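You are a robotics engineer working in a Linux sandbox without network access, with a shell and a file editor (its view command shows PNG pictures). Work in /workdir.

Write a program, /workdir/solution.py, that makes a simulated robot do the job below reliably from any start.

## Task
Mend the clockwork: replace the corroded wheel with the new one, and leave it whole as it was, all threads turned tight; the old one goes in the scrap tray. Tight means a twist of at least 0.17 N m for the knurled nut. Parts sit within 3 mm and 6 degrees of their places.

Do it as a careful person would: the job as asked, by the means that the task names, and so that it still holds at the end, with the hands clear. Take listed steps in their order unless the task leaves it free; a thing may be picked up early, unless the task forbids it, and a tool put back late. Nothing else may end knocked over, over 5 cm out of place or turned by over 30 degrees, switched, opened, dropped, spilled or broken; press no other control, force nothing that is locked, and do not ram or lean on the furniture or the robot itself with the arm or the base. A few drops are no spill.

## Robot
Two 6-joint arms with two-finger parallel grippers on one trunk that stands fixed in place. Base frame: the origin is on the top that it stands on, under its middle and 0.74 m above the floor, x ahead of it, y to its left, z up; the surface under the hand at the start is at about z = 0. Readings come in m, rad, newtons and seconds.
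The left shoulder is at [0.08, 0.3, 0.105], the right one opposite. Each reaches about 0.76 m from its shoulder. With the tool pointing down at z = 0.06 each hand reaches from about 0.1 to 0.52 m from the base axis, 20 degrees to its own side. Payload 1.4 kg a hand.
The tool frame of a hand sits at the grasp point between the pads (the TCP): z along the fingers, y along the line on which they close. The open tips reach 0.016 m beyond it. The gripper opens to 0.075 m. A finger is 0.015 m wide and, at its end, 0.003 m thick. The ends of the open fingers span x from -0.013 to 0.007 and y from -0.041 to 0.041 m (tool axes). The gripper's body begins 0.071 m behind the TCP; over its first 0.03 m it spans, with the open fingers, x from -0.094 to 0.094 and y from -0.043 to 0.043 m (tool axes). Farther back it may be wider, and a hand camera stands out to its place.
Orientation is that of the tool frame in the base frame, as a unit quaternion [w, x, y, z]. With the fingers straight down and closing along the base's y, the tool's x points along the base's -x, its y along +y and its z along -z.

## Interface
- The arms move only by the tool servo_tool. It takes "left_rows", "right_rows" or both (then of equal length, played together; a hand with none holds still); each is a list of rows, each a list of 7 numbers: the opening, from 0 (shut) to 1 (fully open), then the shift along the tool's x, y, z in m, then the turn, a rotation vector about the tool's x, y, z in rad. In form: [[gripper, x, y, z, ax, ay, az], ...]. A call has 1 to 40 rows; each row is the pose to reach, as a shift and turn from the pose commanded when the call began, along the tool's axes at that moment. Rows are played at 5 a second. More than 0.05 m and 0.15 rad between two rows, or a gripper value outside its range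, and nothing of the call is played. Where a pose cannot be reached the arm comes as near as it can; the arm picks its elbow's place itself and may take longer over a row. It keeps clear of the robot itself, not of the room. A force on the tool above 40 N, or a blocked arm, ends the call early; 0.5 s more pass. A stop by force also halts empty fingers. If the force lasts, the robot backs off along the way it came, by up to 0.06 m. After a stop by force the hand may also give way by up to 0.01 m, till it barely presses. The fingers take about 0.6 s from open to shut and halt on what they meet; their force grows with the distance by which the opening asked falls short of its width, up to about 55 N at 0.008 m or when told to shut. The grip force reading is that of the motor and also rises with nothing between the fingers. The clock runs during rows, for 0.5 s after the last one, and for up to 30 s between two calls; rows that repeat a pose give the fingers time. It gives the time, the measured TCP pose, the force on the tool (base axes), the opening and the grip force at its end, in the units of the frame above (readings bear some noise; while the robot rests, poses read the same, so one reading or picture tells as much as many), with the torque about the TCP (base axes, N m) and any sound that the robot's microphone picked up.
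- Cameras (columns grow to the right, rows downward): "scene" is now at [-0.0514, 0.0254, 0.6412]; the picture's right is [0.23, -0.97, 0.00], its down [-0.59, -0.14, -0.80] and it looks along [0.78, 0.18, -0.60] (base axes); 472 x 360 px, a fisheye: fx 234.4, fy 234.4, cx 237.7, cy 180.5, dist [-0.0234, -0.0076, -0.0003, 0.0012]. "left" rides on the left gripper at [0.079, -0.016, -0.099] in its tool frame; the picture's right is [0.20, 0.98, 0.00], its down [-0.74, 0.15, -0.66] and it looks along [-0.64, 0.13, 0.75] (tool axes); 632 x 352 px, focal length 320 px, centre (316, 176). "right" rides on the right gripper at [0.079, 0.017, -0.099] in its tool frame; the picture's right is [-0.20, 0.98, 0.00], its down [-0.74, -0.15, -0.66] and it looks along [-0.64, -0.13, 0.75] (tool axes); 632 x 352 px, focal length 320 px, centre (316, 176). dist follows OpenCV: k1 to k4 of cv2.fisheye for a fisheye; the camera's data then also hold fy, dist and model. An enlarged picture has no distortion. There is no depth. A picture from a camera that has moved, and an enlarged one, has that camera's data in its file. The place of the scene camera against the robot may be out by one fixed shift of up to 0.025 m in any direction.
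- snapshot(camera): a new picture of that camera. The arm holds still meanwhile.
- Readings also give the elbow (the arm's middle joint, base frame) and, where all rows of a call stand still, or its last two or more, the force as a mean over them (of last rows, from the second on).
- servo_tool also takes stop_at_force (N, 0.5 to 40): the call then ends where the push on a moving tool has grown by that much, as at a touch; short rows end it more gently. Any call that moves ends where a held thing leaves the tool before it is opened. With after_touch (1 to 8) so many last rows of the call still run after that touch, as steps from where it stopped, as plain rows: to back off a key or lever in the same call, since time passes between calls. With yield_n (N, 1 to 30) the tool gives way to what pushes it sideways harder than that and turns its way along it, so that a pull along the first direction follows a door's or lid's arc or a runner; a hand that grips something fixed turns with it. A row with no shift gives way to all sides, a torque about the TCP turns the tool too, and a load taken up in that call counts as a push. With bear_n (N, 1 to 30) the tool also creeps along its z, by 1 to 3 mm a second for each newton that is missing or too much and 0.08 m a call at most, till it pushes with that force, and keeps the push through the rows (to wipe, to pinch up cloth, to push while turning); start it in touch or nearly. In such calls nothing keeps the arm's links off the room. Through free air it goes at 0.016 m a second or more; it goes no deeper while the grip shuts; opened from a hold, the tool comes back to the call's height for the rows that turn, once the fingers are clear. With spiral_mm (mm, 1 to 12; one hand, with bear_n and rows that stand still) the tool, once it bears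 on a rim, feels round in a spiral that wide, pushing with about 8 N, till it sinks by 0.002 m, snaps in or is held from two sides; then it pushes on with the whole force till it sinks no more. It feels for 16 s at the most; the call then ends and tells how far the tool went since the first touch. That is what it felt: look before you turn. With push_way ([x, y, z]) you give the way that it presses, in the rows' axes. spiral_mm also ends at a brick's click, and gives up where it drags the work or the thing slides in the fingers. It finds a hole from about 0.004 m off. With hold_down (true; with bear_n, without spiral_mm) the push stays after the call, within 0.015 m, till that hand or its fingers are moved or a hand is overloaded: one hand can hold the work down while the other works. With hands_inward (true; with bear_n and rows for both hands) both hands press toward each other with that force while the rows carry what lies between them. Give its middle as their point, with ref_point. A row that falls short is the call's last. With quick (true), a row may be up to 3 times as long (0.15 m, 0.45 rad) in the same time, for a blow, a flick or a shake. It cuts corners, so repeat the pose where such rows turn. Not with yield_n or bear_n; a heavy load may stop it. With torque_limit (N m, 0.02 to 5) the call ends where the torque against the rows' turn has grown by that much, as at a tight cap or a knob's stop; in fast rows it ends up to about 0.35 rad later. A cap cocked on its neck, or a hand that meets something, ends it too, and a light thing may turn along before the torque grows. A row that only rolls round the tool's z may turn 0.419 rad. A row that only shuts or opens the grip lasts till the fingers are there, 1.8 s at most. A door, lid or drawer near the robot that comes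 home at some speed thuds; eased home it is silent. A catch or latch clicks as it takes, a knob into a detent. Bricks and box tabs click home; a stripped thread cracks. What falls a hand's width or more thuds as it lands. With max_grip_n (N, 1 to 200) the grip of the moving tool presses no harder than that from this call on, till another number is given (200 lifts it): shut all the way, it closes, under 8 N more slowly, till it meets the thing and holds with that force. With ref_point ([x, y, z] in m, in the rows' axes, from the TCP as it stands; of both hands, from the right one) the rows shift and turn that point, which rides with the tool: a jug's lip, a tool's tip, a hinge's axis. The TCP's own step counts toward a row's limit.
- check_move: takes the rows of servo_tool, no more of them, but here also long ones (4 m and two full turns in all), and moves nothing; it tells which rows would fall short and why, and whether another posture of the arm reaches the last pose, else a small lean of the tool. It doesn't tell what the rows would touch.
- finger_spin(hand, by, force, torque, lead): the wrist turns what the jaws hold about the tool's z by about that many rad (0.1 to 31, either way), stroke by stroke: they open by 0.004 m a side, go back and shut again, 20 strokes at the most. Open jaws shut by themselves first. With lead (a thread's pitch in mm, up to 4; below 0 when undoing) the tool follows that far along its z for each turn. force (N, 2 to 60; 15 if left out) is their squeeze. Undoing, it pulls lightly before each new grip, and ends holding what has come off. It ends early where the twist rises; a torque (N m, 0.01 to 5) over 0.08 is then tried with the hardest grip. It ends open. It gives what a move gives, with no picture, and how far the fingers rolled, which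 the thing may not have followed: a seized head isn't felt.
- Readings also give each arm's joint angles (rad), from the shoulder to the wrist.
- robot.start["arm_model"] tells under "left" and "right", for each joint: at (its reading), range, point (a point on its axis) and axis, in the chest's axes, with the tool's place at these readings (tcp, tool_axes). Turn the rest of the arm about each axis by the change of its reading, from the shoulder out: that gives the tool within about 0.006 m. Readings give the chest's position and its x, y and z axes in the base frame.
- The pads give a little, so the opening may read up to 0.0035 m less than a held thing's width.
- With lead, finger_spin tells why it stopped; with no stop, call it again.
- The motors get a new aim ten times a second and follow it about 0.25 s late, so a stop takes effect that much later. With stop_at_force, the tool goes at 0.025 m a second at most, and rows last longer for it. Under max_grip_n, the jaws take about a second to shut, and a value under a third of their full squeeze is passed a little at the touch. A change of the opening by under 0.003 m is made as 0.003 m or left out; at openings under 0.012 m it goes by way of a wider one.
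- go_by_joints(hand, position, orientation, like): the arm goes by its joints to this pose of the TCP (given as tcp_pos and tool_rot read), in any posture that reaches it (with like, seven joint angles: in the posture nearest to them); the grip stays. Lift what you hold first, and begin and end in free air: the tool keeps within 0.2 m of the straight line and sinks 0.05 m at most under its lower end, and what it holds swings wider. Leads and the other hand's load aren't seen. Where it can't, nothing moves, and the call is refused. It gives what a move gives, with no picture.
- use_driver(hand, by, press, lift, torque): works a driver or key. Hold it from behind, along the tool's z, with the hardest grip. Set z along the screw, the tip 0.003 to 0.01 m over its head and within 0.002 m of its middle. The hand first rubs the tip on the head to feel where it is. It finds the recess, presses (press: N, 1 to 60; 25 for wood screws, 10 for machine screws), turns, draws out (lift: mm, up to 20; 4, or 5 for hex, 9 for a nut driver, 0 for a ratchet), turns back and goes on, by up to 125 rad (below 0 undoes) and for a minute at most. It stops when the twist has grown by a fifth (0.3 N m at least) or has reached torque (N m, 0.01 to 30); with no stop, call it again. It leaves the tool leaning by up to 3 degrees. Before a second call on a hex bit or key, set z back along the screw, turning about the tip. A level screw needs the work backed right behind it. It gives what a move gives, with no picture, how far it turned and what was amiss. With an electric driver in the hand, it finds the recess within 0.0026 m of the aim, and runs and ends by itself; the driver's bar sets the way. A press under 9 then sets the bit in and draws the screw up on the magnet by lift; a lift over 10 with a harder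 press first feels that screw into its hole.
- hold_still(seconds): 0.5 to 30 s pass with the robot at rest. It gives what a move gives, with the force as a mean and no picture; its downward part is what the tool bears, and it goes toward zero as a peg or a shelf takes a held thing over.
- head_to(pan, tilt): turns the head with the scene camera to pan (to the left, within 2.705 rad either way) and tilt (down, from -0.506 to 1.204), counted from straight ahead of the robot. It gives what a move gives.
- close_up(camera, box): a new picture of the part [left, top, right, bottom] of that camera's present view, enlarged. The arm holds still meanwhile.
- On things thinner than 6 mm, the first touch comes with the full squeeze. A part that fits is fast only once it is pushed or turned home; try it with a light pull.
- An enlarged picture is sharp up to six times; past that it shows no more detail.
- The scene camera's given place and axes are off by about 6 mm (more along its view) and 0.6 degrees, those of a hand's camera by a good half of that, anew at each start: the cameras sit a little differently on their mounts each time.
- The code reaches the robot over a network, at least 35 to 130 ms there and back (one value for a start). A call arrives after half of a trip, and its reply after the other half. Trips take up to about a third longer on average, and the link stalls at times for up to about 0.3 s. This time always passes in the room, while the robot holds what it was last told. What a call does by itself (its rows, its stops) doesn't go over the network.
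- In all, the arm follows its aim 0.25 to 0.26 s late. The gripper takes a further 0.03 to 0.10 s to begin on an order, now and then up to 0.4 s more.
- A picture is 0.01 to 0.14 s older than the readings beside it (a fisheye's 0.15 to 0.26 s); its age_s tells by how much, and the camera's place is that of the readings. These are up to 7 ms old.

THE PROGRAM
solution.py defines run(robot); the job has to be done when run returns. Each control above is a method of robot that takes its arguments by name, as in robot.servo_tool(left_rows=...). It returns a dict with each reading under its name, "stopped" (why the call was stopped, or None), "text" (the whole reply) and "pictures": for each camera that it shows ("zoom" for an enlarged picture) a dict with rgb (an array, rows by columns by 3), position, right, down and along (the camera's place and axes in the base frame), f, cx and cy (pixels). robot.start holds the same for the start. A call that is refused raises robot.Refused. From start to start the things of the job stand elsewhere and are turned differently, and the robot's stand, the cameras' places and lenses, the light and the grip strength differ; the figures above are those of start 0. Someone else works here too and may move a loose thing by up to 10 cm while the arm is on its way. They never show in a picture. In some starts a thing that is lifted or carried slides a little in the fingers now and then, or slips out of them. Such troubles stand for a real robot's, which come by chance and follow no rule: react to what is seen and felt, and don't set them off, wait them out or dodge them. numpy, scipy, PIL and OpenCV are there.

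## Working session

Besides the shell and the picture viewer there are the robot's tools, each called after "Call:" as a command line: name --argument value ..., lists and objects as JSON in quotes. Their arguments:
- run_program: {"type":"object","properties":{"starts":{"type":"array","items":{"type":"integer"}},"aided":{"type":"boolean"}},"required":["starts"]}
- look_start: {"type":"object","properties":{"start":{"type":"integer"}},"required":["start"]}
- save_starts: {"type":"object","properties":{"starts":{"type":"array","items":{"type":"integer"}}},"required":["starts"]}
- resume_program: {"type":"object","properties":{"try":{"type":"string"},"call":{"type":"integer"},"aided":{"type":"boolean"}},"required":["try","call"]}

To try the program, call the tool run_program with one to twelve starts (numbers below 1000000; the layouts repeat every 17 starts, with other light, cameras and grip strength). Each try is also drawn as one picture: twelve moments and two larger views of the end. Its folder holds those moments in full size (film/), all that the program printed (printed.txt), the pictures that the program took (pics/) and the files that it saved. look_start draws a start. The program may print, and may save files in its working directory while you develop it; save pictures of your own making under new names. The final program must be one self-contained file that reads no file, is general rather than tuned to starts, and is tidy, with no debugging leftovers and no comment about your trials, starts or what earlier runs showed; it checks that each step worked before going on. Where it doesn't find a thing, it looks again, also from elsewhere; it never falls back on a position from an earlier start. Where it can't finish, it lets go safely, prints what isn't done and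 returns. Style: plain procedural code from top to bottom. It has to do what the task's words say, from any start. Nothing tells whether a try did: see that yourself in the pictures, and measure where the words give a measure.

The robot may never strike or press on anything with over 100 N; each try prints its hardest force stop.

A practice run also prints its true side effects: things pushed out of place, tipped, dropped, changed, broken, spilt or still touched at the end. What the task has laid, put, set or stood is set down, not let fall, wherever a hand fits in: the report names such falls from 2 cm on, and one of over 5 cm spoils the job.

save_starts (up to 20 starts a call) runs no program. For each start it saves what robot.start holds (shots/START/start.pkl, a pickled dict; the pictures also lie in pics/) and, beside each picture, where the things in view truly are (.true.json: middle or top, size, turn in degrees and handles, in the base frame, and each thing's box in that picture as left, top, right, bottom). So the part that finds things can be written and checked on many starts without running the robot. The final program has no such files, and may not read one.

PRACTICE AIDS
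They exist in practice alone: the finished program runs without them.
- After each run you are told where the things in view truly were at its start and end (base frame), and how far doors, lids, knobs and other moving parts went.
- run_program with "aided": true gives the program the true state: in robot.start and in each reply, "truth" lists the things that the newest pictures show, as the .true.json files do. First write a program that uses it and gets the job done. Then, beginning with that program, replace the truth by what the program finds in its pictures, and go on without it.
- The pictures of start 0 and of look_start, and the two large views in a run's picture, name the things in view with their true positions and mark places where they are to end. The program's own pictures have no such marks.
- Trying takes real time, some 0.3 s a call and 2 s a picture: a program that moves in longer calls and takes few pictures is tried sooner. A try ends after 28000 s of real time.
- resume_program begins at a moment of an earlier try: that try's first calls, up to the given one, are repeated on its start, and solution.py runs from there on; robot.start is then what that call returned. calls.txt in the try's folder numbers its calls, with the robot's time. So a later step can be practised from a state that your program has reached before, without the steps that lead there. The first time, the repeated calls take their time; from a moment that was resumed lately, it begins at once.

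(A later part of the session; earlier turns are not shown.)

```bash
cd /workdir/dev; sed -n 1,330p job.py
```

```text
# ---------------------------------------------------------------- going about

def other_hand(hand):
    return "right" if hand == "left" else "left"


def rise(robot, hand):
    W = true_tool(hand)
    if W[2, 3] < TRAVEL_Z - 0.006:
        move(robot, hand, need(overhead(hand, W, margin=0.0), "there is no way up"))


def rest(robot, hand, anew=False):
    """Fold an arm out to its side, and there take its aim anew if asked to."""
    if not ARM[hand]["resting"]:
        rise(robot, hand)
        way = 1.4 * ARM[hand]["side"]
        x, y = ARM[hand]["point"][0][:2] + 0.19 * np.array([np.cos(way), np.sin(way)])
        reply = swing(robot, hand, pointing((x, y, 0.155), way))
        if anew:
            hold_here(robot, hand, reply)
        ARM[hand]["resting"] = True


def make_way(robot, hand):
    rest(robot, other_hand(hand))
    rise(robot, hand)


def travel(robot, hand, W, width=None, z=TRAVEL_Z):
    """Bring the tool over the pose W, with the other arm out of the way."""
    make_way(robot, hand)
    swing(robot, hand, need(overhead(hand, W, z, 0.02), "it is out of reach"), width)


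def lag(hand):
    """How far the tool is from where it was sent, which tells how hard it presses."""
    return (ARM[hand]["read"] - ARM[hand]["aim"])[:3, 3]


def creep(robot, hand, W, step=0.03):
    """A straight move that has to end without pressing hard on anything."""
    move(robot, hand, W, step)
    need(np.linalg.norm(lag(hand)) < 0.016, "something is in the way")


def nudge(robot, hand, shift, turn=(0, 0, 0), about=(0, 0, 0), step=0.03):
    """Send the tool on from where it was last sent, by a shift and a turn about a point."""
    D = frame(np.add(about, shift), rot(turn)) @ frame(np.negative(about))
    creep(robot, hand, D @ true_tool(hand, ARM[hand]["aim"]), step)


def ease(robot, hand):
    """Take back most of the push and twist with which the tool bears on something."""
    arm = ARM[hand]
    play(robot, hand, between(arm["aim"], arm["aim"] @ twist(0.65 * untwist(inv(arm["aim"]) @ arm["read"]))))


def trim(robot, hand, W):
    """Make up for what the soft arm falls short of the pose W."""
    for _ in range(3):
        short = (W - true_tool(hand))[:3, 3]
        if not 0.001 < np.linalg.norm(short) < 0.008 or np.linalg.norm(lag(hand)) > 0.007:
            break
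        nudge(robot, hand, 0.8 * short)
    need(np.linalg.norm((W - true_tool(hand))[:3, 3]) < 0.0055, "the fingers do not get round it")


# ---------------------------------------------------------------- searching

def holder(name):
    return next((hand for hand, (held, _) in WORLD["held"].items() if held == name), None)


def placed(name):
    return name in WORLD["loose"] or name in WORLD["fitted"]


def whereabouts(name):
    return WORLD["loose"][name] if name in WORLD["loose"] else WORLD["stand"] @ WORLD["fitted"][name]


def note(name, P):
    """Keep in mind where a part was seen, fitted or loose. P is None if it was not seen."""
    for record in ("loose", "fitted", "missing"):
        WORLD[record].pop(name, None)
    WORLD["done"].discard(name)
    WORLD["last seen"][name] = need(P, "it is not where it was")[:3, 3]
    B = inv(WORLD["stand"]) @ P
    up = B[2, 3] - SEAT[name][2]
    true = B[2, 2] > 0.99 and (name != "bridge" or B[0, 0] > 0.99)
    if true and np.linalg.norm(B[:2, 3] - SEAT[name][:2]) < 0.003 and abs(up) < 0.003 + THREAD * (name in NUTS):
        WORLD["fitted"][name] = raised(flat(*SEAT[name], yaw_of(B)), max(up, 0) * (name in NUTS))
    else:
        WORLD["loose"][name] = P


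def head_zoom(robot, point, size):
    pic = WORLD["lens"]
    Q = apply(inv(WORLD["head"] @ view_of(pic)["pose"]), point)
    half = max(pic["f"] * size / 2 / np.linalg.norm(Q), 30)
    u = unit(Q[:2]) * np.arccos(unit(Q)[2]) * pic["f"] + (pic["cx"], pic["cy"])
    u = np.clip(u, half, np.array(pic["rgb"].shape[1::-1]) - half)
    box = [float(x) for x in (*(u - half), *(u + half))]
    view = view_of(robot.close_up(camera="scene", box=box)["pictures"]["zoom"])
    view["pose"] = WORLD["head"] @ view["pose"]
    return view


def survey(robot, pan):
    """With both arms out of the way, enlarged pictures of the whole table."""
    for hand in ARM:
        rest(robot, hand)
    robot.head_to(pan=pan, tilt=0.95)
    WORLD["lens"] = robot.snapshot(camera="scene")["pictures"]["scene"]
    return [head_zoom(robot, (x, y, 0), 0.43) for x in (0.19, 0.39) for y in (-0.33, 0.03, 0.39)]


def check_fitted(view, T):
    """Count as missing the parts that ought to show on the stand, which is at T in the camera's frame, and do not."""
    WORLD["fitted"].update(WORLD["missing"])
    WORLD["missing"] = {}
    camera = WORLD["stand"] @ inv(T)
    loose = [(SHAPE[name], inv(camera) @ P) for name, P in WORLD["loose"].items()]
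    for name in [name for name in STACK[::-1] if name in WORLD["fitted"]]:
        part = SHAPE[name]["plain"] if name in NUTS else SHAPE[name]
        found = fit(view, [(part, np.eye(4))], T @ WORLD["fitted"][name], spread(0.0006, (1, 1, 2)),
                    fitted_parts(camera, name) + loose, 2, SHAPE[name]["turns"])
        say("audit", name, "%.2f" % found["score"], found["count"])
        if found["score"] < 0.25 and found["count"] > 0.4 * len(part["edges"]):
            WORLD["last seen"][name] = whereabouts(name)[:3, 3]
            WORLD["done"].discard(name)
            WORLD["missing"][name] = WORLD["fitted"].pop(name)


def find_stand(robot, views):
    """Find the stand, and from its size in the picture how high the head's camera truly is."""
    E = [oblong(0.0999, 0.0499, 0.0267, 16, 8), oblong(0.1101, 0.0598, 0.0215, 12, 6)]
    if "bridge" in WORLD["fitted"]:
        E += [oblong(0.0999, 0.0119, 0.085, 12, 1), ring(0.026, 0.098, n=20)]
    for x, y, yaw in scan(views, np.vstack(E), np.arange(0, np.pi, 0.04), 3):
        view = head_zoom(robot, (x, y, 0.05), 0.27)
        T0 = inv(view["pose"]) @ flat(x, y, 0, yaw)
        found = fit(view, movement_parts(), T0, along_ray(T0, 0.018, spread(0.005, (0.8, 0.8, 2.5))), tries=24, turns=(0, np.pi))
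        trace("head stand", "", view, found, movement_parts(), (), T0)
        if found["score"] > (0.45 if WORLD["stand"] is None else 0.36):
            S = view["pose"] @ found["pose"]
            if WORLD["stand"] is None:
                WORLD["head"] = raised(WORLD["head"], -S[2, 3])
                for view in views:
                    view["pose"] = raised(view["pose"], -S[2, 3])
            S = flat(*S[:2, 3], 0, yaw_of(S))
            if WORLD["stand"] is None or np.abs(untwist(inv(WORLD["stand"]) @ S) / (1, 1, 1, 1, 1, 5)).max() > 0.003:
                WORLD["stand"] = S
            check_fitted(view, found["pose"])
            return True
    return False


def overlook(robot):
    """Look over the table for the stand, the tray and the bare places. Returns the pictures."""
    for pan in (0.0, 0.3, -0.3):
        views = survey(robot, pan)
        tray = tray_in(views) if find_stand(robot, views) else None
        if tray is not None:
            WORLD.update(tray=tray, bare=bare_table(views), doubt=False)
            WORLD.setdefault("at first", top_view(views, 0.008))
            return views
    raise Mishap("the stand or the scrap tray is nowhere to be seen")


def is_corroded(view, name, T):
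    u = np.round(pixels(view, apply(T, ring(0.85 * SHAPE[name]["radius"], 0.01)[:, :3]))).astype(int)
    u = np.clip(u, 0, np.array(view["free"].shape[::-1]) - 1)
    r, g, _ = np.median(view["rgb"][u[:, 1], u[:, 0]], 0)
    return g > 1.15 * r


def find_spare(robot, views):
    """The pose of the new wheel if the head sees it stand on the table, else None."""
    best = (0.45, None)
    for x, y, _ in scan(views, ring(SHAPE["new wheel"]["radius"] - 0.001, 0.011), [0], 8):
        view = head_zoom(robot, (x, y, 0.01), field("new wheel"))
        T0 = inv(view["pose"]) @ flat(x, y, 0)
        found = fit_part(view, "new wheel", T0, along_ray(T0, 0.008, spread(0.002, (6, 6, 4))), tries=12)
        if found["score"] > best[0] and not is_corroded(view, "new wheel", found["pose"]):
            best = (found["score"], view["pose"] @ found["pose"])
        if best[0] > 0.6:
            break
    return best[1]


def identify(robot, hand, name, point, up):
    """The pose of a part that lies any way up near a point, as this hand sees it, or None."""
    wide = look(robot, hand, point, 0.3 if name == "bridge" else field(name) + 0.09)
    camera = camera_pose(hand, wide)
    point, up, others = apply(inv(camera), point), camera[:3, :3].T @ up, fitted_parts(camera, name)
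    known = [apply(inv(camera) @ whereabouts(other), MIDDLE[:3, 3])
             for other in {*WORLD["loose"], *NUTS} - {name} if placed(other)]
    likely = [(apply(draft["pose"], MIDDLE[:3, 3]), 3)
              for draft in drafts(wide, name, point, up, (0.93, 1.04, 1.17, 1.32, 1.5), others, 6, 2) if draft["even"] > 0.2]
    tried = []
    for p, limit in likely + [(p, 5) for p in lone_spots(wide, name, point, up)]:
        if len(tried) >= limit or any(np.linalg.norm(unit(q) - unit(p)) * p[2] < 0.013 for q in tried + known):
            continue
        tried.append(p)
        view = wide if name == "bridge" else look(robot, hand, apply(camera, p), 1.1 * field(name))
        fits = [detailed(view, name, close["pose"], others)
                for close in drafts(view, name, p, up, (0.9, 0.95, 1, 1.05, 1.1), others, 2, 8)[:6]]
        best = max(fits, key=lambda found: found["even"] * faces(name, found["pose"]))["pose"]
        found = either_way_up(view, name, best, others)
        trace("id %.2f " % found["even"] + name, hand, view, found, [(SHAPE[name], np.eye(4))], others, best)
        if (found["score"] > 0.48 and found["even"] > (0.52 if "wheel" in name else 0.35) and faces(name, found["pose"])
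                and (name == "bridge" or is_corroded(view, name, found["pose"]) == (name == "old wheel"))):
            return camera @ found["pose"]
    return None


def examine(robot, name, point):
    """Bring a hand's camera to a point on the table and look for a part there. Its pose, or None."""
    for hand, W in vantages(point):
        meet_stand(robot, hand)
        make_way(robot, hand)
        if passable(robot, hand, [W], 0.075):
            swing(robot, hand, W, 0.075)
            P = identify(robot, hand, name, point, (0, 0, 1))
            return P if P is not None and -0.025 < lowest(name, P) < (0.11 if on_stand(P) else 0.05) else None
    return None


def search(robot, name):
    """Look for a part where the table has changed and where it was last, and now and then all over the table."""
    views = overlook(robot)
    if placed(name):
        return
    P = None if name in WORLD["last seen"] else find_spare(robot, views)
    last = WORLD["last seen"].get(name, WORLD["stand"][:3, 3])
    suspects = changes(top_view(views, 0.008), WORLD["at first"], ~WORLD["bare"] & ~under_parts(0.012))
    all_over = [np.array(p) for p in product((0.15, 0.27, 0.39, 0.51), np.arange(-0.6, 0.7, 0.15))]
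    say("search", name, "last", last, "suspects", np.round(suspects, 3).tolist())
    for places in (suspects, [last[:2]], all_over * (WORLD["attempt"] % 4 == 3)):
        for x, y in sorted(places, key=lambda p: np.linalg.norm(p - last[:2])):
            P = examine(robot, name, np.array([x, y, 0.015])) if P is None else P
    note(name, need(P, "it is nowhere to be seen"))
    say("found", name, untwist(P), "stand", untwist(WORLD["stand"]), "tray", WORLD["tray"][:2, 3])


# ---------------------------------------------------------------- taking and setting down

def meet_stand(robot, hand):
    """Let a hand that has not seen the stand yet have a look at the whole of it, if it is near enough."""
    S = WORLD["stand"]
    out = from_base(hand, S[:3, 3])
    if not ARM[hand]["known"] and np.linalg.norm(out) < 0.58:
        yaw = yaw_of(S) + np.pi / 2
        yaw += np.pi * (np.cos(yaw - bearing(hand, S[:3, 3])) < 0)
        p = S[:2, 3] - 0.035 * np.array([np.cos(yaw), np.sin(yaw)]) - unit(out) * max(np.linalg.norm(out) - 0.4, 0)
        travel(robot, hand, pointing((*p, 0), yaw), None, 0.16)
        check_stand(robot, hand)


def check_stand(robot, hand, view=None):
    WORLD["doubt"] = not sight_stand(hand, view or look(robot, hand))
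    need(not WORLD["doubt"], "the stand is not where it was")


def reach_fitted(robot, hand, name, W):
    """Bring the open fingers round a part of the movement."""
    meet_stand(robot, hand)
    travel(robot, hand, W, opening(name))
    check_stand(robot, hand)
    creep(robot, hand, raised(W, 0.018))
    check_stand(robot, hand)
    creep(robot, hand, W, 0.01)
    check_stand(robot, hand)
    trim(robot, hand, W)


def close_in(robot, hand, name, P, W):
    """Bring the open fingers to the pose W round the part at P, following it by eye. Returns where it is."""
    stages = (0.012, 5, 0.045, 0.02), (0.003, 3, 0.02, 0.02), (0.002, 2, 0.0, 0.01), (0.002, 2, 0.0, None)
    for shift, tilt, back, step in stages:
        seen = sight_part(robot, hand, name, P, shift, tilt)
        if not holder(name):
            note(name, seen)
        R = tipping(P[:3, 2], need(seen, "it is not where it was")[:3, 2])
        if name == "bridge":
            R = rot(seen[:3, 2] * wrapped(2 * yaw_of(inv(frame(R=R) @ P) @ seen)) / 2) @ R
        W, P = frame(seen[:3, 3], R if step else None) @ frame(-P[:3, 3]) @ W, seen
        if step:
            creep(robot, hand, short_of(hand, W, back), step)
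    trim(robot, hand, W)
    return P


def draw_off(robot, hand):
    """Raise a held part straight up till it is free of its pin or of the table."""
    name, B = WORLD["held"][hand]
    W = true_tool(hand)
    up = min(clearance(name, W @ B) + 0.003, TRAVEL_Z - W[2, 3])
    if up > 0:
        move(robot, hand, raised(W, up), 0.01)


def squeezed(hand, name, P):
    """The pose in the tool's frame of a part that stood at P, once the fingers have pushed it to their middle."""
    B = inv(true_tool(hand)) @ P
    pads = np.array([0, 0, SHAPE[name]["pads"][int(B[2, 2] > 0)]])
    return frame(apply(B, pads) * (1, 0, 1), tipping(B[:3, 2], unit(B[:3, 2] * (1, 0, 1))) @ B[:3, :3]) @ frame(-pads)


def lift(robot, hand, name, P):
    """Shut the fingers on the part at P and lift it."""
    set_grip(robot, hand, 0)
    WORLD["loose"].pop(name, None)
    WORLD["fitted"].pop(name, None)
    WORLD["held"][hand] = name, squeezed(hand, name, P)
    state(hand, "shut on " + name)
    need(gripping(hand), "it is not in the fingers")
    WORLD["missed"].pop(name, None)
    draw_off(robot, hand)
    sight_held(robot, hand)
    rise(robot, hand)
    return hand


def take(robot, name):
    """Pick a part up with the handiest grip that the robot can get to. Returns the hand."""
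```

```bash
cd /workdir/dev; cat plan.py
```

```text
# ---------------------------------------------------------------- choosing a hand, a grip and a place

TRAVEL_Z = 0.14
LEANS = (0.0, 0.15, 0.3, 0.45, 0.6, -0.3)
SPINS = np.arange(24) * np.pi / 12


def wrapped(angle):
    return (angle + np.pi) % (2 * np.pi) - np.pi


def yaw_of(T):
    return np.arctan2(T[1, 0], T[0, 0])


def heading(W):
    """The way that the camera of a tool at W looks."""
    return np.arctan2(-W[0, 1], W[1, 1])


def from_base(hand, p):
    return np.asarray(p)[..., :2] - ARM[hand]["point"][0][:2]


def bearing(hand, p):
    return np.arctan2(*from_base(hand, p)[::-1])


def distance(hand, p):
    return np.linalg.norm(from_base(hand, p), axis=-1)


def raised(W, by):
    return frame((0, 0, by)) @ W


def backed(W, by):
    return W @ frame((0, 0, -by))


def by_attempt(choices):
    """The choices in an order that begins with another one at each attempt."""
    k = WORLD["attempt"] % len(choices)
    return choices[k:] + choices[:k]


def seat(name):
    return WORLD["stand"] @ frame(SEAT[name])


def goal_of(name):
    return WORLD["tray"] if name == "old wheel" else seat(name)


def lowest(name, P):
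    return apply(P, SHAPE[name]["surface"])[:, 2].min()


def opening(name):
    return SHAPE[name]["width"] + 0.014


def on_pin(name, P):
    return np.linalg.norm((P - seat(name))[:2, 3]) < 0.005


def on_stand(P):
    return np.all(np.abs(apply(inv(WORLD["stand"]) @ P, MIDDLE[:3, 3])[:2]) < (0.115, 0.065))


def buried(name):
    """Whether a part that has fallen into the movement lies under parts that can be taken off."""
    own = apply(WORLD["loose"][name], SHAPE[name]["surface"])
    for other in {*WORLD["fitted"]} - {"barrel"}:
        points = apply(WORLD["stand"] @ WORLD["fitted"][other], SHAPE[other]["surface"])
        near = np.linalg.norm((points - own.mean(0))[:, :2], axis=1) < SHAPE[name]["radius"] + 0.025 * (other == "bridge")
        if np.any(near & (points[:, 2] > own[:, 2].max())):
            return True
    return False


def clearance(name, P):
    """How far a part that stands at P has to rise to be free."""
    return seat(name)[2, 3] + SHAPE[name]["pin"] + 0.006 - lowest(name, P) if on_pin(name, P) else 0.03


def overhead(hand, W, z=TRAVEL_Z, margin=0.04):
    """The pose W at height z, leant outward as little as the arm needs to reach it, or None."""
    x, y = unit(from_base(hand, W[:3, 3]))
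    for lean in np.arange(0, 0.65, 0.1):
        H = frame((W[0, 3], W[1, 3], z), rot((y * lean, -x * lean, 0)) @ W[:3, :3])
        if hand in WORLD["held"]:
            name, B = WORLD["held"][hand]
            H = raised(H, max(0.11 - lowest(name, H @ B), 0))
        if joints_for(hand, H, margin) is not None:
            return H
    return None


def short_of(hand, W, back):
    """The pose W drawn back along the fingers. Once these are clear of the part it may lean, if the arm needs that."""
    W = backed(W, back)
    return W if back < 0.04 else need(overhead(hand, W, W[2, 3]), "it is out of reach")


def in_the_way(name, P):
    """Points on and under the stand and the other parts, which the gripper has to clear to take that part at P."""
    things = [(part, WORLD["stand"] @ B) for part, B in movement_parts(name)]
    things += [(SHAPE[other], Q) for other, Q in WORLD["loose"].items() if other != name]
    points = np.vstack([apply(Q, part["surface"]) for part, Q in things]
                       + [apply(WORLD["stand"], oblong(0.11, 0.06, 0.026, 30, 16)[:, :3])])
    apart = np.linalg.norm(points[:, :2] - P[:2, 3], axis=1)
    own = SHAPE[name]["radius"] + 0.002 if on_pin(name, P) else 0.0
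    points = np.vstack([points[(apart > own) & (apart < 0.2)] - (0, 0, down) for down in (0, 0.02, 0.04, 0.06)])
    return points[points[:, 2] > lowest(name, P) + 0.002]


def clutter(P):
    """Points over the places near a part at P where the table is taken up by things of unknown height."""
    cells = GRID[::5, ::5][~(WORLD["bare"] | taken_up(0.015))[::5, ::5]]
    cells = cells[np.linalg.norm(cells - P[:2, 3], axis=1) < 0.2]
    return np.vstack([np.c_[cells, np.full(len(cells), z)] for z in (0.015, 0.045, 0.11)])


def touches(W, width, points, gap=0.005):
    """How many of the points lie in the gripper, open by that width, at W, or within that gap of its fingers."""
    x, y, z = apply(inv(W), points).T
    up = 0.018 - z
    fingers = (up > 0) & (x < 0.007 + gap) & (x > -0.0085 - gap - 0.87 * up) & (np.abs(y) < width / 2 + 0.002 + gap + 0.35 * up)
    return np.sum(fingers & (z > -0.063) | (z <= -0.063) & (np.abs(x) < 0.105) & (np.abs(y) < 0.055))


def lowest_corner(W, width):
    corners = np.array([(0.005, width / 2 + 0.003, 0.016), (-0.0085, width / 2 + 0.003, 0.016), (0.105, 0.055, -0.063),
                        (-0.105, 0.055, -0.063)])
    return apply(W, np.r_[corners, corners * (1, -1, 1)])[:, 2].min()


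def cramped(hand, W):
    """Whether a low tool at W would meet the foot of its own arm or the trunk."""
    p = W[:3, 3] - ARM[hand]["error"][6:]
    aside = ARM[hand]["side"] * wrapped(heading(W) - bearing(hand, p))
    foot = 0.105 if 0.5 < aside < 1.0 else 0.16 if abs(aside) > 0.75 else 0.19
    trunk = 0.115 if -0.1 < aside < 1.0 else 0.15
    return p[2] < 0.09 and (distance(hand, p) < foot or np.linalg.norm(p[:2]) < trunk)


def usual_hold(name, lean, spin=0.0, under=False):
    """Pose of a part in the tool's frame when it is taken with that lean, by its top or by its underside."""
    grasp = frame((0, 0, SHAPE[name]["pads"][under]), rot((np.pi * under, 0, 0)))
    return inv(grasp @ pointing((0, 0, 0.004 * min(abs(lean), 0.6)), spin, lean) @ frame((0.002, 0, -0.01)))


def in_reach(hand, name, P, W, margin):
    """Whether the arm gets down to the tool pose W, and up from there with the part that is at P."""
    return (all(joints_for(hand, raised(W, up), margin) is not None for up in (clearance(name, P), 0))
            and overhead(hand, W) is not None)


def tool_for(hand, name, P, B, margin=0.04, ways=None):
    """A tool pose within reach at which the part, held at B, stands at P, or None. Round parts may head any of the ways.
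    Plans, made with a wide margin on the joints, also keep a wide gap round the fingers."""
    if distance(hand, P[:3, 3]) > 0.57:
        return None
    if ways is None:
        asides = np.array(by_attempt([0, 0.4, -0.4, 0.8, -0.8]) + [1.2, -1.2, 1.6, -1.6])
        ways = bearing(hand, P[:3, 3]) + ARM[hand]["side"] * asides
    points, gaps = in_the_way(name, P), (0.005,) if margin > 0.05 else (0.005, 0.0025)
    for gap, spin in product(gaps, [0.0] if name == "bridge" else ways - heading(P @ inv(B))):
        W = flat(*P[:3, 3], spin) @ frame(-P[:3, 3]) @ P @ inv(B)
        if not cramped(hand, W) and not touches(W, opening(name), points, gap) and in_reach(hand, name, P, W, margin):
            return W
    return None


def tool_below(hand, P):
    """The tool pose, headed about as the tool now is, at which the part that it holds stands at P."""
    name, B = WORLD["held"][hand]
    ways = heading(true_tool(hand)) + np.array([0, 0.15, -0.15, 0.3, -0.3, 0.5, -0.5])
    return need(tool_for(hand, name, P, B, 0.02, ways), "the place is out of reach")


def suits(hand, name, B, margin):
    """Whether a part that is held at B can go straight to where it belongs."""
    if B[2, 2] > -0.75 or name == "bridge" and abs(B[1, 0]) < 0.95:
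        return False
    return tool_for(hand, name, goal_of(name), B, margin) is not None


def good_holds(name):
    """The hands, leans and spins of the holds from which a part can go straight to where it belongs."""
    hands = nut_grip(name)[:1] if name in NUTS else ARM
    return [(hand, lean, spin) for lean in LEANS for hand in hands for spin in SPINS[[6, 18] if name == "bridge" else [0]]
            if suits(hand, name, usual_hold(name, lean, spin), 0.09)]


def grips(name, P):
    """The hands and tool poses within reach for taking a part at P, the handiest first."""
    good, hard, soft, floor = good_holds(name), in_the_way(name, P), clutter(P), lowest(name, P)
    rng, options = np.random.default_rng(WORLD["attempt"]), []
    for under, lean, spin in product((False, True), LEANS + (1.07, -1.07) * (name in NUTS), SPINS):
        W = P @ inv(usual_hold(name, lean, spin, under))
        if W[2, 2] > -0.55 or lowest_corner(W, opening(name)) < floor or under and name == "bridge" and abs(np.sin(spin)) > 0.3:
            continue
        touched = touches(W, opening(name), hard)
        missed = sum(np.linalg.norm(untwist(inv(W) @ M) * (25, 25, 25, 1, 1, 1)) < 0.6 for M in WORLD["missed"].get(name, ()))
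        cost = (np.arccos(-W[2, 2].clip(-1)) ** 2 + lean ** 2 + 0.5 * under + 1.5 * (touched > 0) + 0.02 * touched + 0.3 * missed
                + min(0.002 * touches(W, opening(name), soft), 0.1) + 0.08 * WORLD["attempt"] * rng.random())
        for hand in ARM:
            far, aside = distance(hand, P[:3, 3]), wrapped(heading(W) - bearing(hand, P[:3, 3]))
            relay = under or (hand, lean, spin * (name == "bridge")) not in good
            if far < 0.6:
                options.append((cost + 0.06 * aside ** 2 + 0.3 * cramped(hand, W) + 0.8 * relay
                                + 0.5 * max(far, distance(hand, goal_of(name)[:3, 3])), hand, W))
    options.sort(key=lambda option: option[0])
    return ((hand, W) for _, hand, W in options if in_reach(hand, name, P, W, 0.07))


def footprint(name):
    """Circles (x, radius) that cover a part."""
    if name == "bridge":
        return [(0.0, 0.04)] + [(x, 0.014) for x in (-0.09, -0.065, -0.04, 0.04, 0.065, 0.09)]
    return [(0.0, SHAPE[name]["radius"])]


def way_out(name):
    """The level step that takes a loose part farthest from what hems it in."""
    P = WORLD["loose"][name]
    points = np.vstack([in_the_way(name, P), clutter(P), (1, 1, 0)])[:, :2]
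    circles = [(apply(P @ MIDDLE, (x, 0, 0)), r) for x, r in footprint(name)]
    steps = 0.035 * np.c_[np.cos(SPINS), np.sin(SPINS), 0 * SPINS]
    merit = 0.004 * WORLD["attempt"] * np.random.default_rng(WORLD["attempt"]).random(len(steps))
    for k, t in product(range(len(steps)), (0.15, 0.3, 0.6, 1.0)):
        gaps = [np.linalg.norm(points - (middle + t * steps[k])[:2], axis=1).min() - r for middle, r in circles]
        merit[k] += min(*gaps, 0.025) - 0.02 * abs(P[0, 3] + steps[k, 0] - 0.27)
    return steps[merit.argmax()]


def fingertips(name, step):
    """The hands and tool poses within reach that put shut fingers on top of a loose part to drag it, the best first."""
    P = WORLD["loose"][name]
    own, points, options = apply(P, SHAPE[name]["surface"]), in_the_way(name, P), []
    own = own[np.linalg.norm(own - P[:3, 3], axis=1) < 0.04]
    top = own[own[:, 2] > own[:, 2].max() - 0.0015].mean(0)
    for hand, lean, way in product(ARM, LEANS, SPINS):
        W = pointing(top, way, lean) @ frame((0.002, 0, -0.016))
        touched = sum(touches(frame(t * step) @ W, 0.0, points) for t in (0, 0.5, 1))
        options.append((0.05 * touched + lean ** 2 + 0.06 * wrapped(way - bearing(hand, top)) ** 2 + distance(hand, top), hand, W))
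    options.sort(key=lambda option: option[0])
    return ((hand, W) for _, hand, W in options
            if in_reach(hand, name, P, W, 0.07) and joints_for(hand, frame(step) @ W, 0.07) is not None)


def under_parts(margin):
    """Mask of the cells that the loose parts cover."""
    mask = np.zeros(GRID.shape[:2], bool)
    for name, P in WORLD["loose"].items():
        for x, r in footprint(name):
            mask |= np.linalg.norm(GRID - apply(P @ MIDDLE, (x, 0, 0))[:2], axis=2) < r + margin
    return mask


def taken_up(margin):
    """Mask of the cells that the stand and the loose parts cover."""
    local = apply(inv(WORLD["stand"]), np.dstack([GRID, np.zeros(GRID.shape[:2])]))
    return (np.abs(local[..., :2]) < np.add((0.115, 0.065), margin)).all(2) | under_parts(margin)


def stance(name, B):
    """How a part that is held at B is set on the table: level, or if held side on, so tilted that it tips level."""
    if abs(B[2, 2]) > 0.75:
        return np.eye(4) if B[2, 2] < 0 else raised(FLIP, -lowest(name, FLIP))
    return inv(usual_hold(name, 0.5 * np.sign(B[0, 2] * B[2, 2]), 0.0, bool(B[2, 2] > 0))) @ B


def room_in(mask, spots):
    """How far each of the spots is from the edge of a mask of the table."""
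    room = cv2.distanceTransform(np.pad(mask, 1).astype(np.uint8), cv2.DIST_L2, 5) * CELL
    i, j = np.clip(np.round((spots - GRID[0, 0]) / CELL).astype(int) + 1, 0, np.array(room.shape) - 1).T
    return room[i, j]


def free_place(hand):
    """A pose on the bare table for the part in this hand, from which it can be brought to where it belongs."""
    name, B = WORLD["held"][hand]
    bare = WORLD["bare"] & ~taken_up(0.0) & (np.linalg.norm(GRID - WORLD["tray"][:2, 3], axis=2) > 0.08)
    known = WORLD["bare"] | taken_up(0.015)
    spots = GRID[::6, ::6].reshape(-1, 2)
    out, radius, options = from_base(hand, spots), distance(hand, spots), []
    inner = np.min([distance(other, spots) for other in ARM] + [np.linalg.norm(spots, axis=1)], 0)
    for turn in (0, 0.5, -0.5, 1, -1, 1.5, -1.5) if name == "bridge" else (0,):
        way = np.arctan2(out[:, 1], out[:, 0]) + turn
        yaw = way - heading(inv(B))
        gap = np.min([room_in(bare, spots + x * np.c_[np.cos(yaw), np.sin(yaw)]) - r for x, r in footprint(name)], 0)
        round_hand = room_in(known, spots + 0.055 * np.c_[np.cos(way), np.sin(way)])
        cost = (np.linalg.norm(spots - goal_of(name)[:2, 3], axis=1) + 6 * np.maximum(0.035 - gap, 0) + 0.02 * abs(turn)
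                + 3 * np.maximum(0.055 - round_hand, 0) + 2 * np.maximum(radius - 0.34, 0)
                + 3 * np.maximum(0.24 - inner, 0) + 3 * np.maximum(spots[:, 0] - 0.36, 0))
        options += list(np.c_[cost, spots, yaw][(gap > 0.016) & (radius < 0.44) & (inner > 0.18)])
    good, places = good_holds(name)[:4], []
    for _, x, y, yaw in sorted(options, key=lambda option: option[0])[:400]:
        P = flat(x, y, 0, yaw) @ stance(name, B)
        if tool_for(hand, name, P, B, 0.12) is not None:
            places.append(P)
            if any(tool_for(other, name, flat(x, y, 0, yaw), usual_hold(name, lean, spin), 0.12) is not None
                   for other, lean, spin in good):
                return P
    return need(next(iter(places), None), "there is no room to set it down")


def nut_pose(name, yaw, lean, rise):
    return flat(*seat(name)[:3, 3] + (0, 0, rise), yaw) @ inv(usual_hold(name, lean))


def nut_grip(name, hands=("left", "right")):
    """The hand, the lean and the range of headings that give the longest strokes on a nut."""
    P, best = seat(name), (0.0, None)
    for hand in hands:
        ahead, far = bearing(hand, P[:3, 3]), distance(hand, P[:3, 3])
        for lean in LEANS[:4] if far < 0.52 else ():
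            span = 0.0
            while span < 1.99 and all(joints_for(hand, nut_pose(name, ahead + s, lean, rise), margin) is not None
                                      for s, rise, margin in ((span + 0.1, 0.02, 0.01), (-span - 0.1, 0.008, 0.05))):
                span += 0.1
            if span - lean - far > best[0] and tool_for(hand, name, P, usual_hold(name, lean), 0.07) is not None:
                best = (span - lean - far, (hand, lean, ahead - span, ahead + span))
            if span > 1.7:
                break
    return need(best[1], "it is out of reach")


def vantages(point):
    """The hands and tool poses from which their cameras see a point on the table."""
    for hand in sorted(ARM, key=lambda hand: distance(hand, point)):
        for aside in by_attempt([0.0, 0.8, -0.8, 1.5, -1.5]) if distance(hand, point) < 0.62 else ():
            way = bearing(hand, point) + aside * ARM[hand]["side"]
            out = from_base(hand, point) - 0.04 * np.array([np.cos(way), np.sin(way)])
            p = np.minimum(ARM[hand]["point"][0][:2] + unit(out) * min(np.linalg.norm(out), 0.35), (0.35, 1))
            W = overhead(hand, pointing((*p, 0), np.arctan2(*(point[:2] - p)[::-1])))
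            if W is not None:
                yield hand, W


def meeting(giver, taker):
    """A level tool pose at which one hand holds out a part, top first, so that the other can take it, or None."""
    name, B = WORLD["held"][giver]
    side = ARM[giver]["side"]
    for yaw in by_attempt([0.0, 0.15, -0.15]) + [0.3, -0.3, 0.45, -0.45, 0.6, -0.6]:
        R = (pointing((0, 0, 0), yaw - side * np.pi / 2, np.pi / 2) @ flat(0, 0, 0, side * np.pi / 2))[:3, :3]
        G = frame((0.22, 0.02 * side, 0.22), tipping(R @ B[:3, 2], R[:, 2]) @ R)
        W = crosswise(name, G @ B)
        if all(joints_for(hand, T, 0.12) is not None for hand, T in ((giver, G), (taker, W), (taker, backed(W, 0.07)))):
            return G
    return None


def crosswise(name, P):
    """The tool pose, camera below, that takes by its top a part which is held out at P."""
    return P @ inv(usual_hold(name, 0.0, np.arctan2(P[2, 1], P[2, 0])))
```

```bash
cd /workdir/dev; sed -n 330,800p job.py
```

```text
    """Pick a part up with the handiest grip that the robot can get to. Returns the hand."""
    P = whereabouts(name)
    for hand, W in islice(grips(name, P), 80):
        meet_stand(robot, hand)
        make_way(robot, hand)
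        if passable(robot, hand, [overhead(hand, W), raised(W, 0.03), W], opening(name)):
            say("take", name, hand, untwist(inv(W) @ P), "aside %.2f" % wrapped(heading(W) - bearing(hand, P[:3, 3])))
            if name in WORLD["fitted"]:
                reach_fitted(robot, hand, name, W)
                return lift(robot, hand, name, P)
            travel(robot, hand, W, opening(name))
            WORLD["missed"].setdefault(name, []).append(W)
            if max(true_tool(hand)[2, 2], W[2, 2]) > -0.992:
                creep(robot, hand, short_of(hand, W, 0.08))
            return lift(robot, hand, name, close_in(robot, hand, name, P, W))
    if name in WORLD["loose"]:
        WORLD["missed"].setdefault(name, []).append(P)
    raise Mishap("it is out of reach")


def hold_aloft(robot, hand):
    p = np.array([0.24, 0.16 * ARM[hand]["side"], 0])
    travel(robot, hand, pointing(p, bearing(hand, p)), z=0.2)


def hand_over(robot, giver, G):
    """Hold out at G a part that is held by its underside, for the other hand to take by its top. Returns that hand."""
    name, taker = WORLD["held"][giver][0], other_hand(giver)
    meet_stand(robot, taker)
    hold_aloft(robot, giver)
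    swing(robot, giver, G)
    sight_held(robot, giver)
    P = true_tool(giver) @ WORLD["held"][giver][1]
    try:
        swing(robot, taker, backed(crosswise(name, P), 0.07), opening(name))
        P = need(identify(robot, taker, name, apply(P, MIDDLE[:3, 3]), P[:3, 2]), "the other hand does not see it")
        if P[:3, 2] @ true_tool(taker)[:3, 2] > 0.9:
            WORLD["held"][giver] = name, WORLD["held"][giver][1] @ FLIP
        need(P[:3, 2] @ true_tool(taker)[:3, 2] < -0.9, "it does not face the other hand")
        P = close_in(robot, taker, name, P, crosswise(name, P))
        set_grip(robot, taker, 0)
        state(taker, "shut on " + name)
        need(abs(ARM[taker]["width"] - SHAPE[name]["width"] + 0.0013) < 0.002, "the other hand misses it")
        WORLD["held"] = {taker: (name, squeezed(taker, name, P))}
    finally:
        empty = giver if taker in WORLD["held"] else taker
        set_grip(robot, empty, opening(name), 2)
        if np.linalg.norm((true_tool(giver) - true_tool(taker))[:3, 3]) < 0.08:
            move(robot, empty, backed(true_tool(empty, ARM[empty]["aim"]), 0.045), 0.015)
    hold_aloft(robot, taker)
    sight_held(robot, taker)
    return taker


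def in_hand(robot, name):
    """Get a part into a hand, turning it over if it lies upside down and the hands can meet. Returns the hand."""
    hand = holder(name) or take(robot, name)
    G = meeting(hand, other_hand(hand)) if WORLD["held"][hand][1][2, 2] > 0.75 and WORLD["attempt"] % 4 < 3 else None
    return hand if G is None else hand_over(robot, hand, G)


def let_go(robot, hand):
    """Ease the pressure, open the fingers and draw them up. Returns where the part was left."""
    name, B = WORLD["held"][hand]
    P = true_tool(hand) @ B
    ease(robot, hand)
    set_grip(robot, hand, opening(name))
    del WORLD["held"][hand]
    WORLD["last seen"][name] = P[:3, 3]
    nudge(robot, hand, (0, 0, min(0.025, 0.132 - true_tool(hand)[2, 3])), step=0.013)
    return P


def touch_down(robot, hand, W):
    """Come down on the pose W till the tool bears lightly on something."""
    creep(robot, hand, raised(W, 0.03))
    creep(robot, hand, raised(W, -0.004), 0.007)
    for _ in range(6):
        state(hand, "down")
        if lag(hand)[2] > 0.005:
            break
        nudge(robot, hand, (0, 0, -0.003))
    need(lag(hand)[2] > 0.004, "there is nothing under the hand")


def drag_clear(robot, name):
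    """Drag a part that the fingers do not get round into the open, under their shut tips."""
    P, step = WORLD["loose"][name], way_out(name)
    del WORLD["missed"][name]
    for hand, W in islice(fingertips(name, step), 40):
        meet_stand(robot, hand)
        make_way(robot, hand)
        if passable(robot, hand, [overhead(hand, W), W, frame(step) @ W], 0.0):
            travel(robot, hand, W, 0.075)
            sight_stand(hand, look(robot, hand))
            seen = sight_part(robot, hand, name, P, 0.006, 4)
            del WORLD["loose"][name]
            set_grip(robot, hand, 0)
            say("drag", name, hand, step, W[:3, 3])
            touch_down(robot, hand, W if seen is None else frame((seen - P)[:3, 3]) @ W)
            nudge(robot, hand, step, step=0.005)
            state(hand, "dragged")
            rise(robot, hand)
            set_grip(robot, hand, 0.075)
            return
    raise Mishap("it is out of reach")


def set_down(robot, hand, P):
    """Stand the held part at P on the table or in the tray."""
    name, B = WORLD["held"][hand]
    travel(robot, hand, need(tool_for(hand, name, P, B), "the place is out of reach"))
    sight_held(robot, hand, False)
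    W = tool_below(hand, P)
    touch_down(robot, hand, W)
    P = let_go(robot, hand)
    note(name, sight_part(robot, hand, name, P, 0.003, 3))
    say("set down", name, untwist(WORLD["loose"][name]))


def park(robot, name):
    """Stand a part upright on the bare table."""
    hand = in_hand(robot, name)
    set_down(robot, hand, free_place(hand))


def fetch(robot, name):
    """Get a part into a hand that can bring it to where it belongs, by way of the table if need be."""
    for _ in range(4):
        hand = in_hand(robot, name)
        if suits(hand, name, WORLD["held"][hand][1], 0.04):
            return hand
        say("unsuited", name, hand, untwist(WORLD["held"][hand][1]), good_holds(name))
        park(robot, name)
    raise Mishap("no hand can bring it there")


def scrap(robot, name):
    """Lay a wheel in the scrap tray."""
    hand, tray = fetch(robot, name), WORLD["tray"]
    way = bearing(hand, tray[:3, 3])
    travel(robot, hand, pointing(apply(flat(*tray[:3, 3], way), (-0.05, -0.13 * ARM[hand]["side"], 0)), way), z=0.15)
    view = look(robot, hand)
    blank(view, apply(inv(ARM[hand]["mount"]) @ WORLD["held"][hand][1], ring(0.032, 0.01)[:, :3]))
    view["pose"] = camera_pose(hand, view)
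    seen = tray_in([view])
    say("tray", tray[:2, 3], None if seen is None else seen[:2, 3])
    WORLD["doubt"] = seen is None or np.linalg.norm((seen - tray)[:3, 3]) > 0.035
    need(not WORLD["doubt"], "the tray is not where it was")
    set_down(robot, hand, seen)
    P = WORLD["loose"][name]
    need(np.linalg.norm((P - seen)[:2, 3]) < 0.025 and P[2, 2] > 0.98, "it does not lie flat in the tray")
    WORLD["done"].add(name)


# ---------------------------------------------------------------- fitting a part on its pins

def shrunk(v, by):
    return unit(v) * max(np.linalg.norm(v) - by, 0)


def misfit(hand, goal):
    """Where the held part is, the level shift and the turn that put it over the goal, and how far its holes are off."""
    name, B = WORLD["held"][hand]
    now = true_tool(hand) @ B
    shift = (goal - now)[:3, 3] * (1, 1, 0)
    turn = np.r_[shrunk(np.cross(now[:3, 2], (0, 0, 1))[:2], 0.012), yaw_of(inv(now) @ goal) * (name == "bridge")]
    return now[:3, 3], shift, turn, np.linalg.norm(shift) + 0.07 * abs(turn[2]) + 0.03 * np.linalg.norm(turn[:2])


def watch(robot, hand):
    view = sight_held(robot, hand)
    check_stand(robot, hand, view if WORLD["held"][hand][0] == "bridge" else None)


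def thread_on(robot, hand):
    """Lower the held part, steering by the pictures, till its pins have entered it."""
    name, B = WORLD["held"][hand]
    meet_stand(robot, hand)
    travel(robot, hand, need(tool_for(hand, name, seat(name), B), "its seat is out of reach"))
    watch(robot, hand)
    W, pin = tool_below(hand, seat(name)), SHAPE[name]["pin"]
    goal = W @ WORLD["held"][hand][1]
    creep(robot, hand, raised(W, pin + 0.011), 0.02)
    free, blocked, middle = max(lag(hand)[2], -0.002), 0, goal
    for _ in range(30):
        watch(robot, hand)
        p, shift, turn, off = misfit(hand, goal)
        above = p[2] - goal[2, 3] - pin
        say("thread", name, "above %.1f off %.1f" % (above * 1e3, off * 1e3), (shift[:2] * 1e3).round(1), np.degrees(turn).round(1), "lag", (lag(hand) * 1e3).round(1))
        need(off < 0.02, "it has shifted in the fingers")
        if above < -0.003:
            need(off < 0.003, "it went down beside its pin")
            return goal
        if above < 0.001 and lag(hand)[2] > free + 0.0045 or above < 0.005 and lag(hand)[2] > free + 0.007:
            blocked += 1
            drop = (0.0, 0.002, -0.012)[(blocked - 1) % 3]
            if drop < 0:
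                way = heading(W) + (0, np.pi, np.pi / 2, -np.pi / 2)[(blocked // 3 - 1) % 4] + np.pi * (above > 0)
                goal = frame((0.0012 * np.cos(way), 0.0012 * np.sin(way), 0)) @ middle
        elif above < -0.0014 and off < 0.003:
            nudge(robot, hand, (0, 0, -0.004), step=0.003)
            continue
        elif off < 0.0009:
            drop = np.clip(above - 0.002, 0.004, 0.006)
        else:
            drop = np.clip(above - 0.003 - 0.3 * off, 0.0, 0.005)
        nudge(robot, hand, 0.8 * shift - (0, 0, drop), 0.8 * turn, p, step=0.003)
        for _ in range(4 if off > 0.0009 or above > drop else 0):
            p, shift, turn, off = misfit(hand, goal)
            if off > 0.0005 and np.linalg.norm(lag(hand)[:2]) < 0.007:
                nudge(robot, hand, shift, turn, p)
    raise Mishap("it does not go on")


def put_on(robot, hand):
    """Slide the held wheel or bridge down onto its seat."""
    name = WORLD["held"][hand][0]
    goal = thread_on(robot, hand)
    for _ in range(3):
        height = (true_tool(hand) @ WORLD["held"][hand][1] - goal)[2, 3]
        nudge(robot, hand, (0, 0, lag(hand)[2] - height - 0.006), step=0.004)
        watch(robot, hand)
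        state(hand, "pressed")
        if (true_tool(hand) @ WORLD["held"][hand][1] - goal)[2, 3] < 0.0015:
            break
    P = let_go(robot, hand)
    WORLD["fitted"][name] = inv(WORLD["stand"]) @ P
    sight_stand(hand, look(robot, hand))
    P = sight_part(robot, hand, name, P, 0.002, 2)
    note(name, P)
    say("seated", name, ((inv(seat(name)) @ P)[:3, 3] * 1e3).round(1), np.degrees(P[:2, 2]).round(1))
    need(name in WORLD["fitted"], "it is not on its seat")


# ---------------------------------------------------------------- the nuts

def arc(hand, name, lean, a, b, rise_a, rise_b, step):
    """Tool poses that turn a nut from the heading a to the heading b."""
    n = max(1, int(np.ceil(abs(b - a) / step)))
    poses = [nut_pose(name, a + (b - a) * t, lean, rise_a + (rise_b - rise_a) * t) for t in np.arange(1, n + 1) / n]
    return [forward(hand, need(joints_for(hand, W, -0.03), "it is out of reach"))[0] for W in poses]


def heading_now(hand, name):
    ahead = bearing(hand, seat(name)[:3, 3])
    return ahead + wrapped(heading(true_tool(hand, ARM[hand]["aim"])) - ahead)


def stroke(robot, hand, name, lean, a, b, rise_a, rise_b, grip):
    """Open, go back to the heading a, shut to the width grip, and turn the nut to the heading b."""
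    back = arc(hand, name, lean, heading_now(hand, name), a, rise_a, rise_a, 0.42)
    back[:1] = between(ARM[hand]["aim"], back[0], 0.1, 0.44)
    turn = arc(hand, name, lean, a, b, rise_a, rise_b, 0.42) if a != b else []
    grips = [0.035 / 0.075] * (len(back) + 2) + [grip / 0.075] * (len(turn) + 1)
    play(robot, hand, [ARM[hand]["aim"]] + back + back[-1:] * 2 + turn, grips, quick=True)


def nut_height(robot, hand, name, guess):
    """How far a nut on or over its stud stands above its seat."""
    WORLD["fitted"][name] = raised(frame(SEAT[name]), guess)
    sight_stand(hand, look(robot, hand))
    P = raised(seat(name), guess)
    view = look(robot, hand, apply(P, (0, 0, 0.01)), field(name) + 0.006)
    camera = camera_pose(hand, view)
    for aside, tries in ((0.0006, 6), (0.002, 30)):
        found = fit_part(view, name, inv(camera) @ P, spread(np.array([aside, aside, 0.003]), 1000 * aside + 0.4), tries=tries)
        if found["score"] > 0.5:
            break
    WORLD["last seen"][name] = P[:3, 3]
    if found["score"] < 0.3:
        note(name, None)
    say("nut", ((camera @ found["pose"] - seat(name))[:3, 3] * 1e3).round(1))
    return (camera @ found["pose"] - seat(name))[2, 3]


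def reach_nut(robot, name):
    """Bring the open fingers round a nut on its stud. Returns the hand, its lean and the ends of its strokes."""
    hand, lean, _, _ = nut_grip(name)
    WORLD["done"].discard(name)
    P = WORLD["stand"] @ WORLD["fitted"][name]
    reach_fitted(robot, hand, name, need(tool_for(hand, name, P, usual_hold(name, lean)), "it is out of reach"))
    return nut_grip(name, [hand])


def unscrew(robot, name):
    """Turn a nut off its stud and lift it away."""
    hand, lean, a, b = reach_nut(robot, name)
    height = nut_height(robot, hand, name, WORLD["fitted"][name][2, 3] - SEAT[name][2])
    for _ in range(30):
        up = min(height, THREAD)
        stroke(robot, hand, name, lean, a, b, up, up + 0.003, 0.0)
        height += PITCH * (b - a) / (2 * np.pi)
        state(hand, "height %.1f" % (height * 1e3))
        need(ARM[hand]["width"] > 0.02, "the fingers came off it")
        if height > THREAD + 0.0003:
            nudge(robot, hand, (0, 0, 0.006))
            state(hand, "pull")
            height = nut_height(robot, hand, name, THREAD + 0.003)
            if height > THREAD + 0.002:
                return lift(robot, hand, name, raised(seat(name), height))
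            nudge(robot, hand, (0, 0, -0.008))
    raise Mishap("it does not come off")


def twist_felt(hand):
    return -ARM[hand]["moment"] @ ARM[hand]["read"][:3, 2]


def stands_firm(robot, hand, name, lean, last, up, enough):
    """Turn the gripped nut on in small steps, at most to the heading last. Whether its twist grew to enough."""
    way, firm, tight = heading_now(hand, name), 0, False
    while way > last and not tight:
        way -= 0.05
        play(robot, hand, arc(hand, name, lean, way, way, up, up, 1))
        say("torque %.2f lag %.3f" % (twist_felt(hand), rotvec((ARM[hand]["read"] @ inv(ARM[hand]["aim"]))[:3, :3])[2]))
        firm += twist_felt(hand) > 0.32
        tight = firm > 5 or firm > 1 and twist_felt(hand) > enough
    ease(robot, hand)
    return tight


def tighten(robot, hand, name, lean, a, b, up):
    """One stroke with the full grip. The nut is tight if it stands firm at two headings, as a snagged finger does not."""
    stroke(robot, hand, name, lean, b, b, up, up, 0.0)
    say("grip height %.1f" % (1e3 * (true_tool(hand) - nut_pose(name, b, lean, 0))[2, 3]))
    reply = play(robot, hand, arc(hand, name, lean, b, a + 0.3, up, up, 0.12), torque_limit=0.13)
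    way = heading_now(hand, name)
    state(hand, "slow to %.2f of %.2f" % (way, a))
    if not stands_firm(robot, hand, name, lean, a + 0.1 if reply["stopped"] else way, up, 0.42):
        return False
    way = min(way + 0.9, b) if way < b - 0.6 else max(way - 0.9, a + 0.7)
    stroke(robot, hand, name, lean, way, way, up, up, 0.0)
    say("again, grip height %.1f" % (1e3 * (true_tool(hand) - nut_pose(name, way, lean, 0))[2, 3]))
    return stands_firm(robot, hand, name, lean, max(way - 0.8, a + 0.1), up, 0.32)


def screw_on(robot, hand):
    """Put the held nut on its stud and turn it tight."""
    name = WORLD["held"][hand][0]
    thread_on(robot, hand)
    nudge(robot, hand, (0, 0, min(lag(hand)[2] - 0.004, 0)))
    ease(robot, hand)
    set_grip(robot, hand, 0.035)
    del WORLD["held"][hand]
    WORLD["fitted"][name] = raised(frame(SEAT[name]), THREAD)
    turn_home(robot, name, *nut_grip(name, [hand]))


def turn_home(robot, name, hand, lean, a, b):
    """Run a nut down its stud with light strokes, then tighten it."""
    look_from, travel_down = heading_now(hand, name), PITCH * (b - a) / (2 * np.pi)
    height = WORLD["fitted"][name][2, 3] - SEAT[name][2]
    for _ in range(6):
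        height = nut_height(robot, hand, name, height)
        if height > THREAD + 0.003:
            note(name, raised(seat(name), height))
            raise Mishap("it has not reached its thread")
        sag = max(-lag(hand)[2], 0)
        for _ in range(int(min(height - 0.0008, 0.0045) / travel_down)):
            stroke(robot, hand, name, lean, b, a, height + sag - 0.001, height + sag - 0.0015 - travel_down, 0.0225)
            height -= travel_down
            state(hand, "fast")
        tight = height < 0.0016 and any(tighten(robot, hand, name, lean, a, b, sag + 0.002) for _ in range(3))
        stroke(robot, hand, name, lean, look_from, look_from, height + sag, height + sag, 0.035)
        if tight:
            need(nut_height(robot, hand, name, 0.0) < 0.002, "it binds before it is home")
            WORLD["done"].add(name)
            return
    raise Mishap("it does not get tight")


# ---------------------------------------------------------------- the job

STACK = ("old wheel", "new wheel", "third wheel", "escape wheel", "bridge", *NUTS)
ATTEMPTS = 12


def take_off(robot, name):
    if name in NUTS and name in WORLD["fitted"]:
        unscrew(robot, name)
    park(robot, name)


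def put_back(robot, name):
    if name in WORLD["fitted"]:
        turn_home(robot, name, *reach_nut(robot, name))
    else:
        (screw_on if name in NUTS else put_on)(robot, fetch(robot, name))


def inspect(robot, _):
    overlook(robot)


def not_done():
    """The parts that are not yet as they are to end, in the order in which they are due."""
    return [name for name in STACK if name not in WORLD["done" if name in ("old wheel", *NUTS) else "fitted"]]


def next_step():
    """The step that is due as things now are, and the name of its part."""
    if WORLD["doubt"]:
        return inspect, "movement"
    for name, _ in WORLD["held"].values():
        return park, name
    for name in STACK:
        if not placed(name):
            return search, name
    top_down = [name for name in STACK[::-1] if name in WORLD["fitted"]]
    for name, P in WORLD["loose"].items():
        if len(WORLD["missed"].get(name, ())) > 1:
            return drag_clear, name
        if on_stand(P):
            return (take_off, top_down[0]) if buried(name) else (park, name)
    for name in not_done():
        if name not in NUTS and top_down and STACK.index(top_down[0]) > STACK.index(name):
            return take_off, top_down[0]
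        return scrap if name == "old wheel" else put_back, name
    return inspect, "whole job"


def free_hands(robot, _):
    """Lift what is held clear. Open fingers that carry nothing, lest they drag what they are shut on, and draw back."""
    for hand, arm in ARM.items():
        if hand in WORLD["held"] and not gripping(hand):
            WORLD["last seen"][WORLD["held"].pop(hand)[0]] = true_tool(hand)[:3, 3]
        if hand in WORLD["held"]:
            draw_off(robot, hand)
            continue
        if arm["grip"] < 0.35:
            set_grip(robot, hand, max(arm["width"] + 0.012, 0.028))
        rest(robot, hand, True)


def attempt(robot, step, name):
    """Try a step. If it goes wrong, leave the hands so that any other step can follow, and return False."""
    try:
        step(robot, name)
        return True
    except (Mishap, robot.Refused, ArithmeticError, LookupError, ValueError, cv2.error) as mishap:
        print(f"{name}: {mishap}")
        say("MISHAP", name, mishap)
    if step is not free_hands:
        attempt(robot, free_hands, name)
    return False


def withdraw(robot, _):
    """Set down whatever is still held, and fold the arms away."""
    for hand in list(WORLD["held"]):
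        set_down(robot, hand, free_place(hand))
    for hand in ARM:
        rest(robot, hand)


def begin(robot):
    WORLD.clear()
    WORLD.update({"stand": None, "head": np.eye(4), "attempt": 0, "doubt": False, "done": set(),
                  "fitted": {name: frame(SEAT[name]) for name in SEAT if name != "new wheel"},
                  "loose": {}, "held": {}, "missing": {}, "last seen": {}, "missed": {}})
    set_up_arms(robot.start)
    for hand in ARM:
        calibrate_camera(hand, robot.start["pictures"][hand])
```

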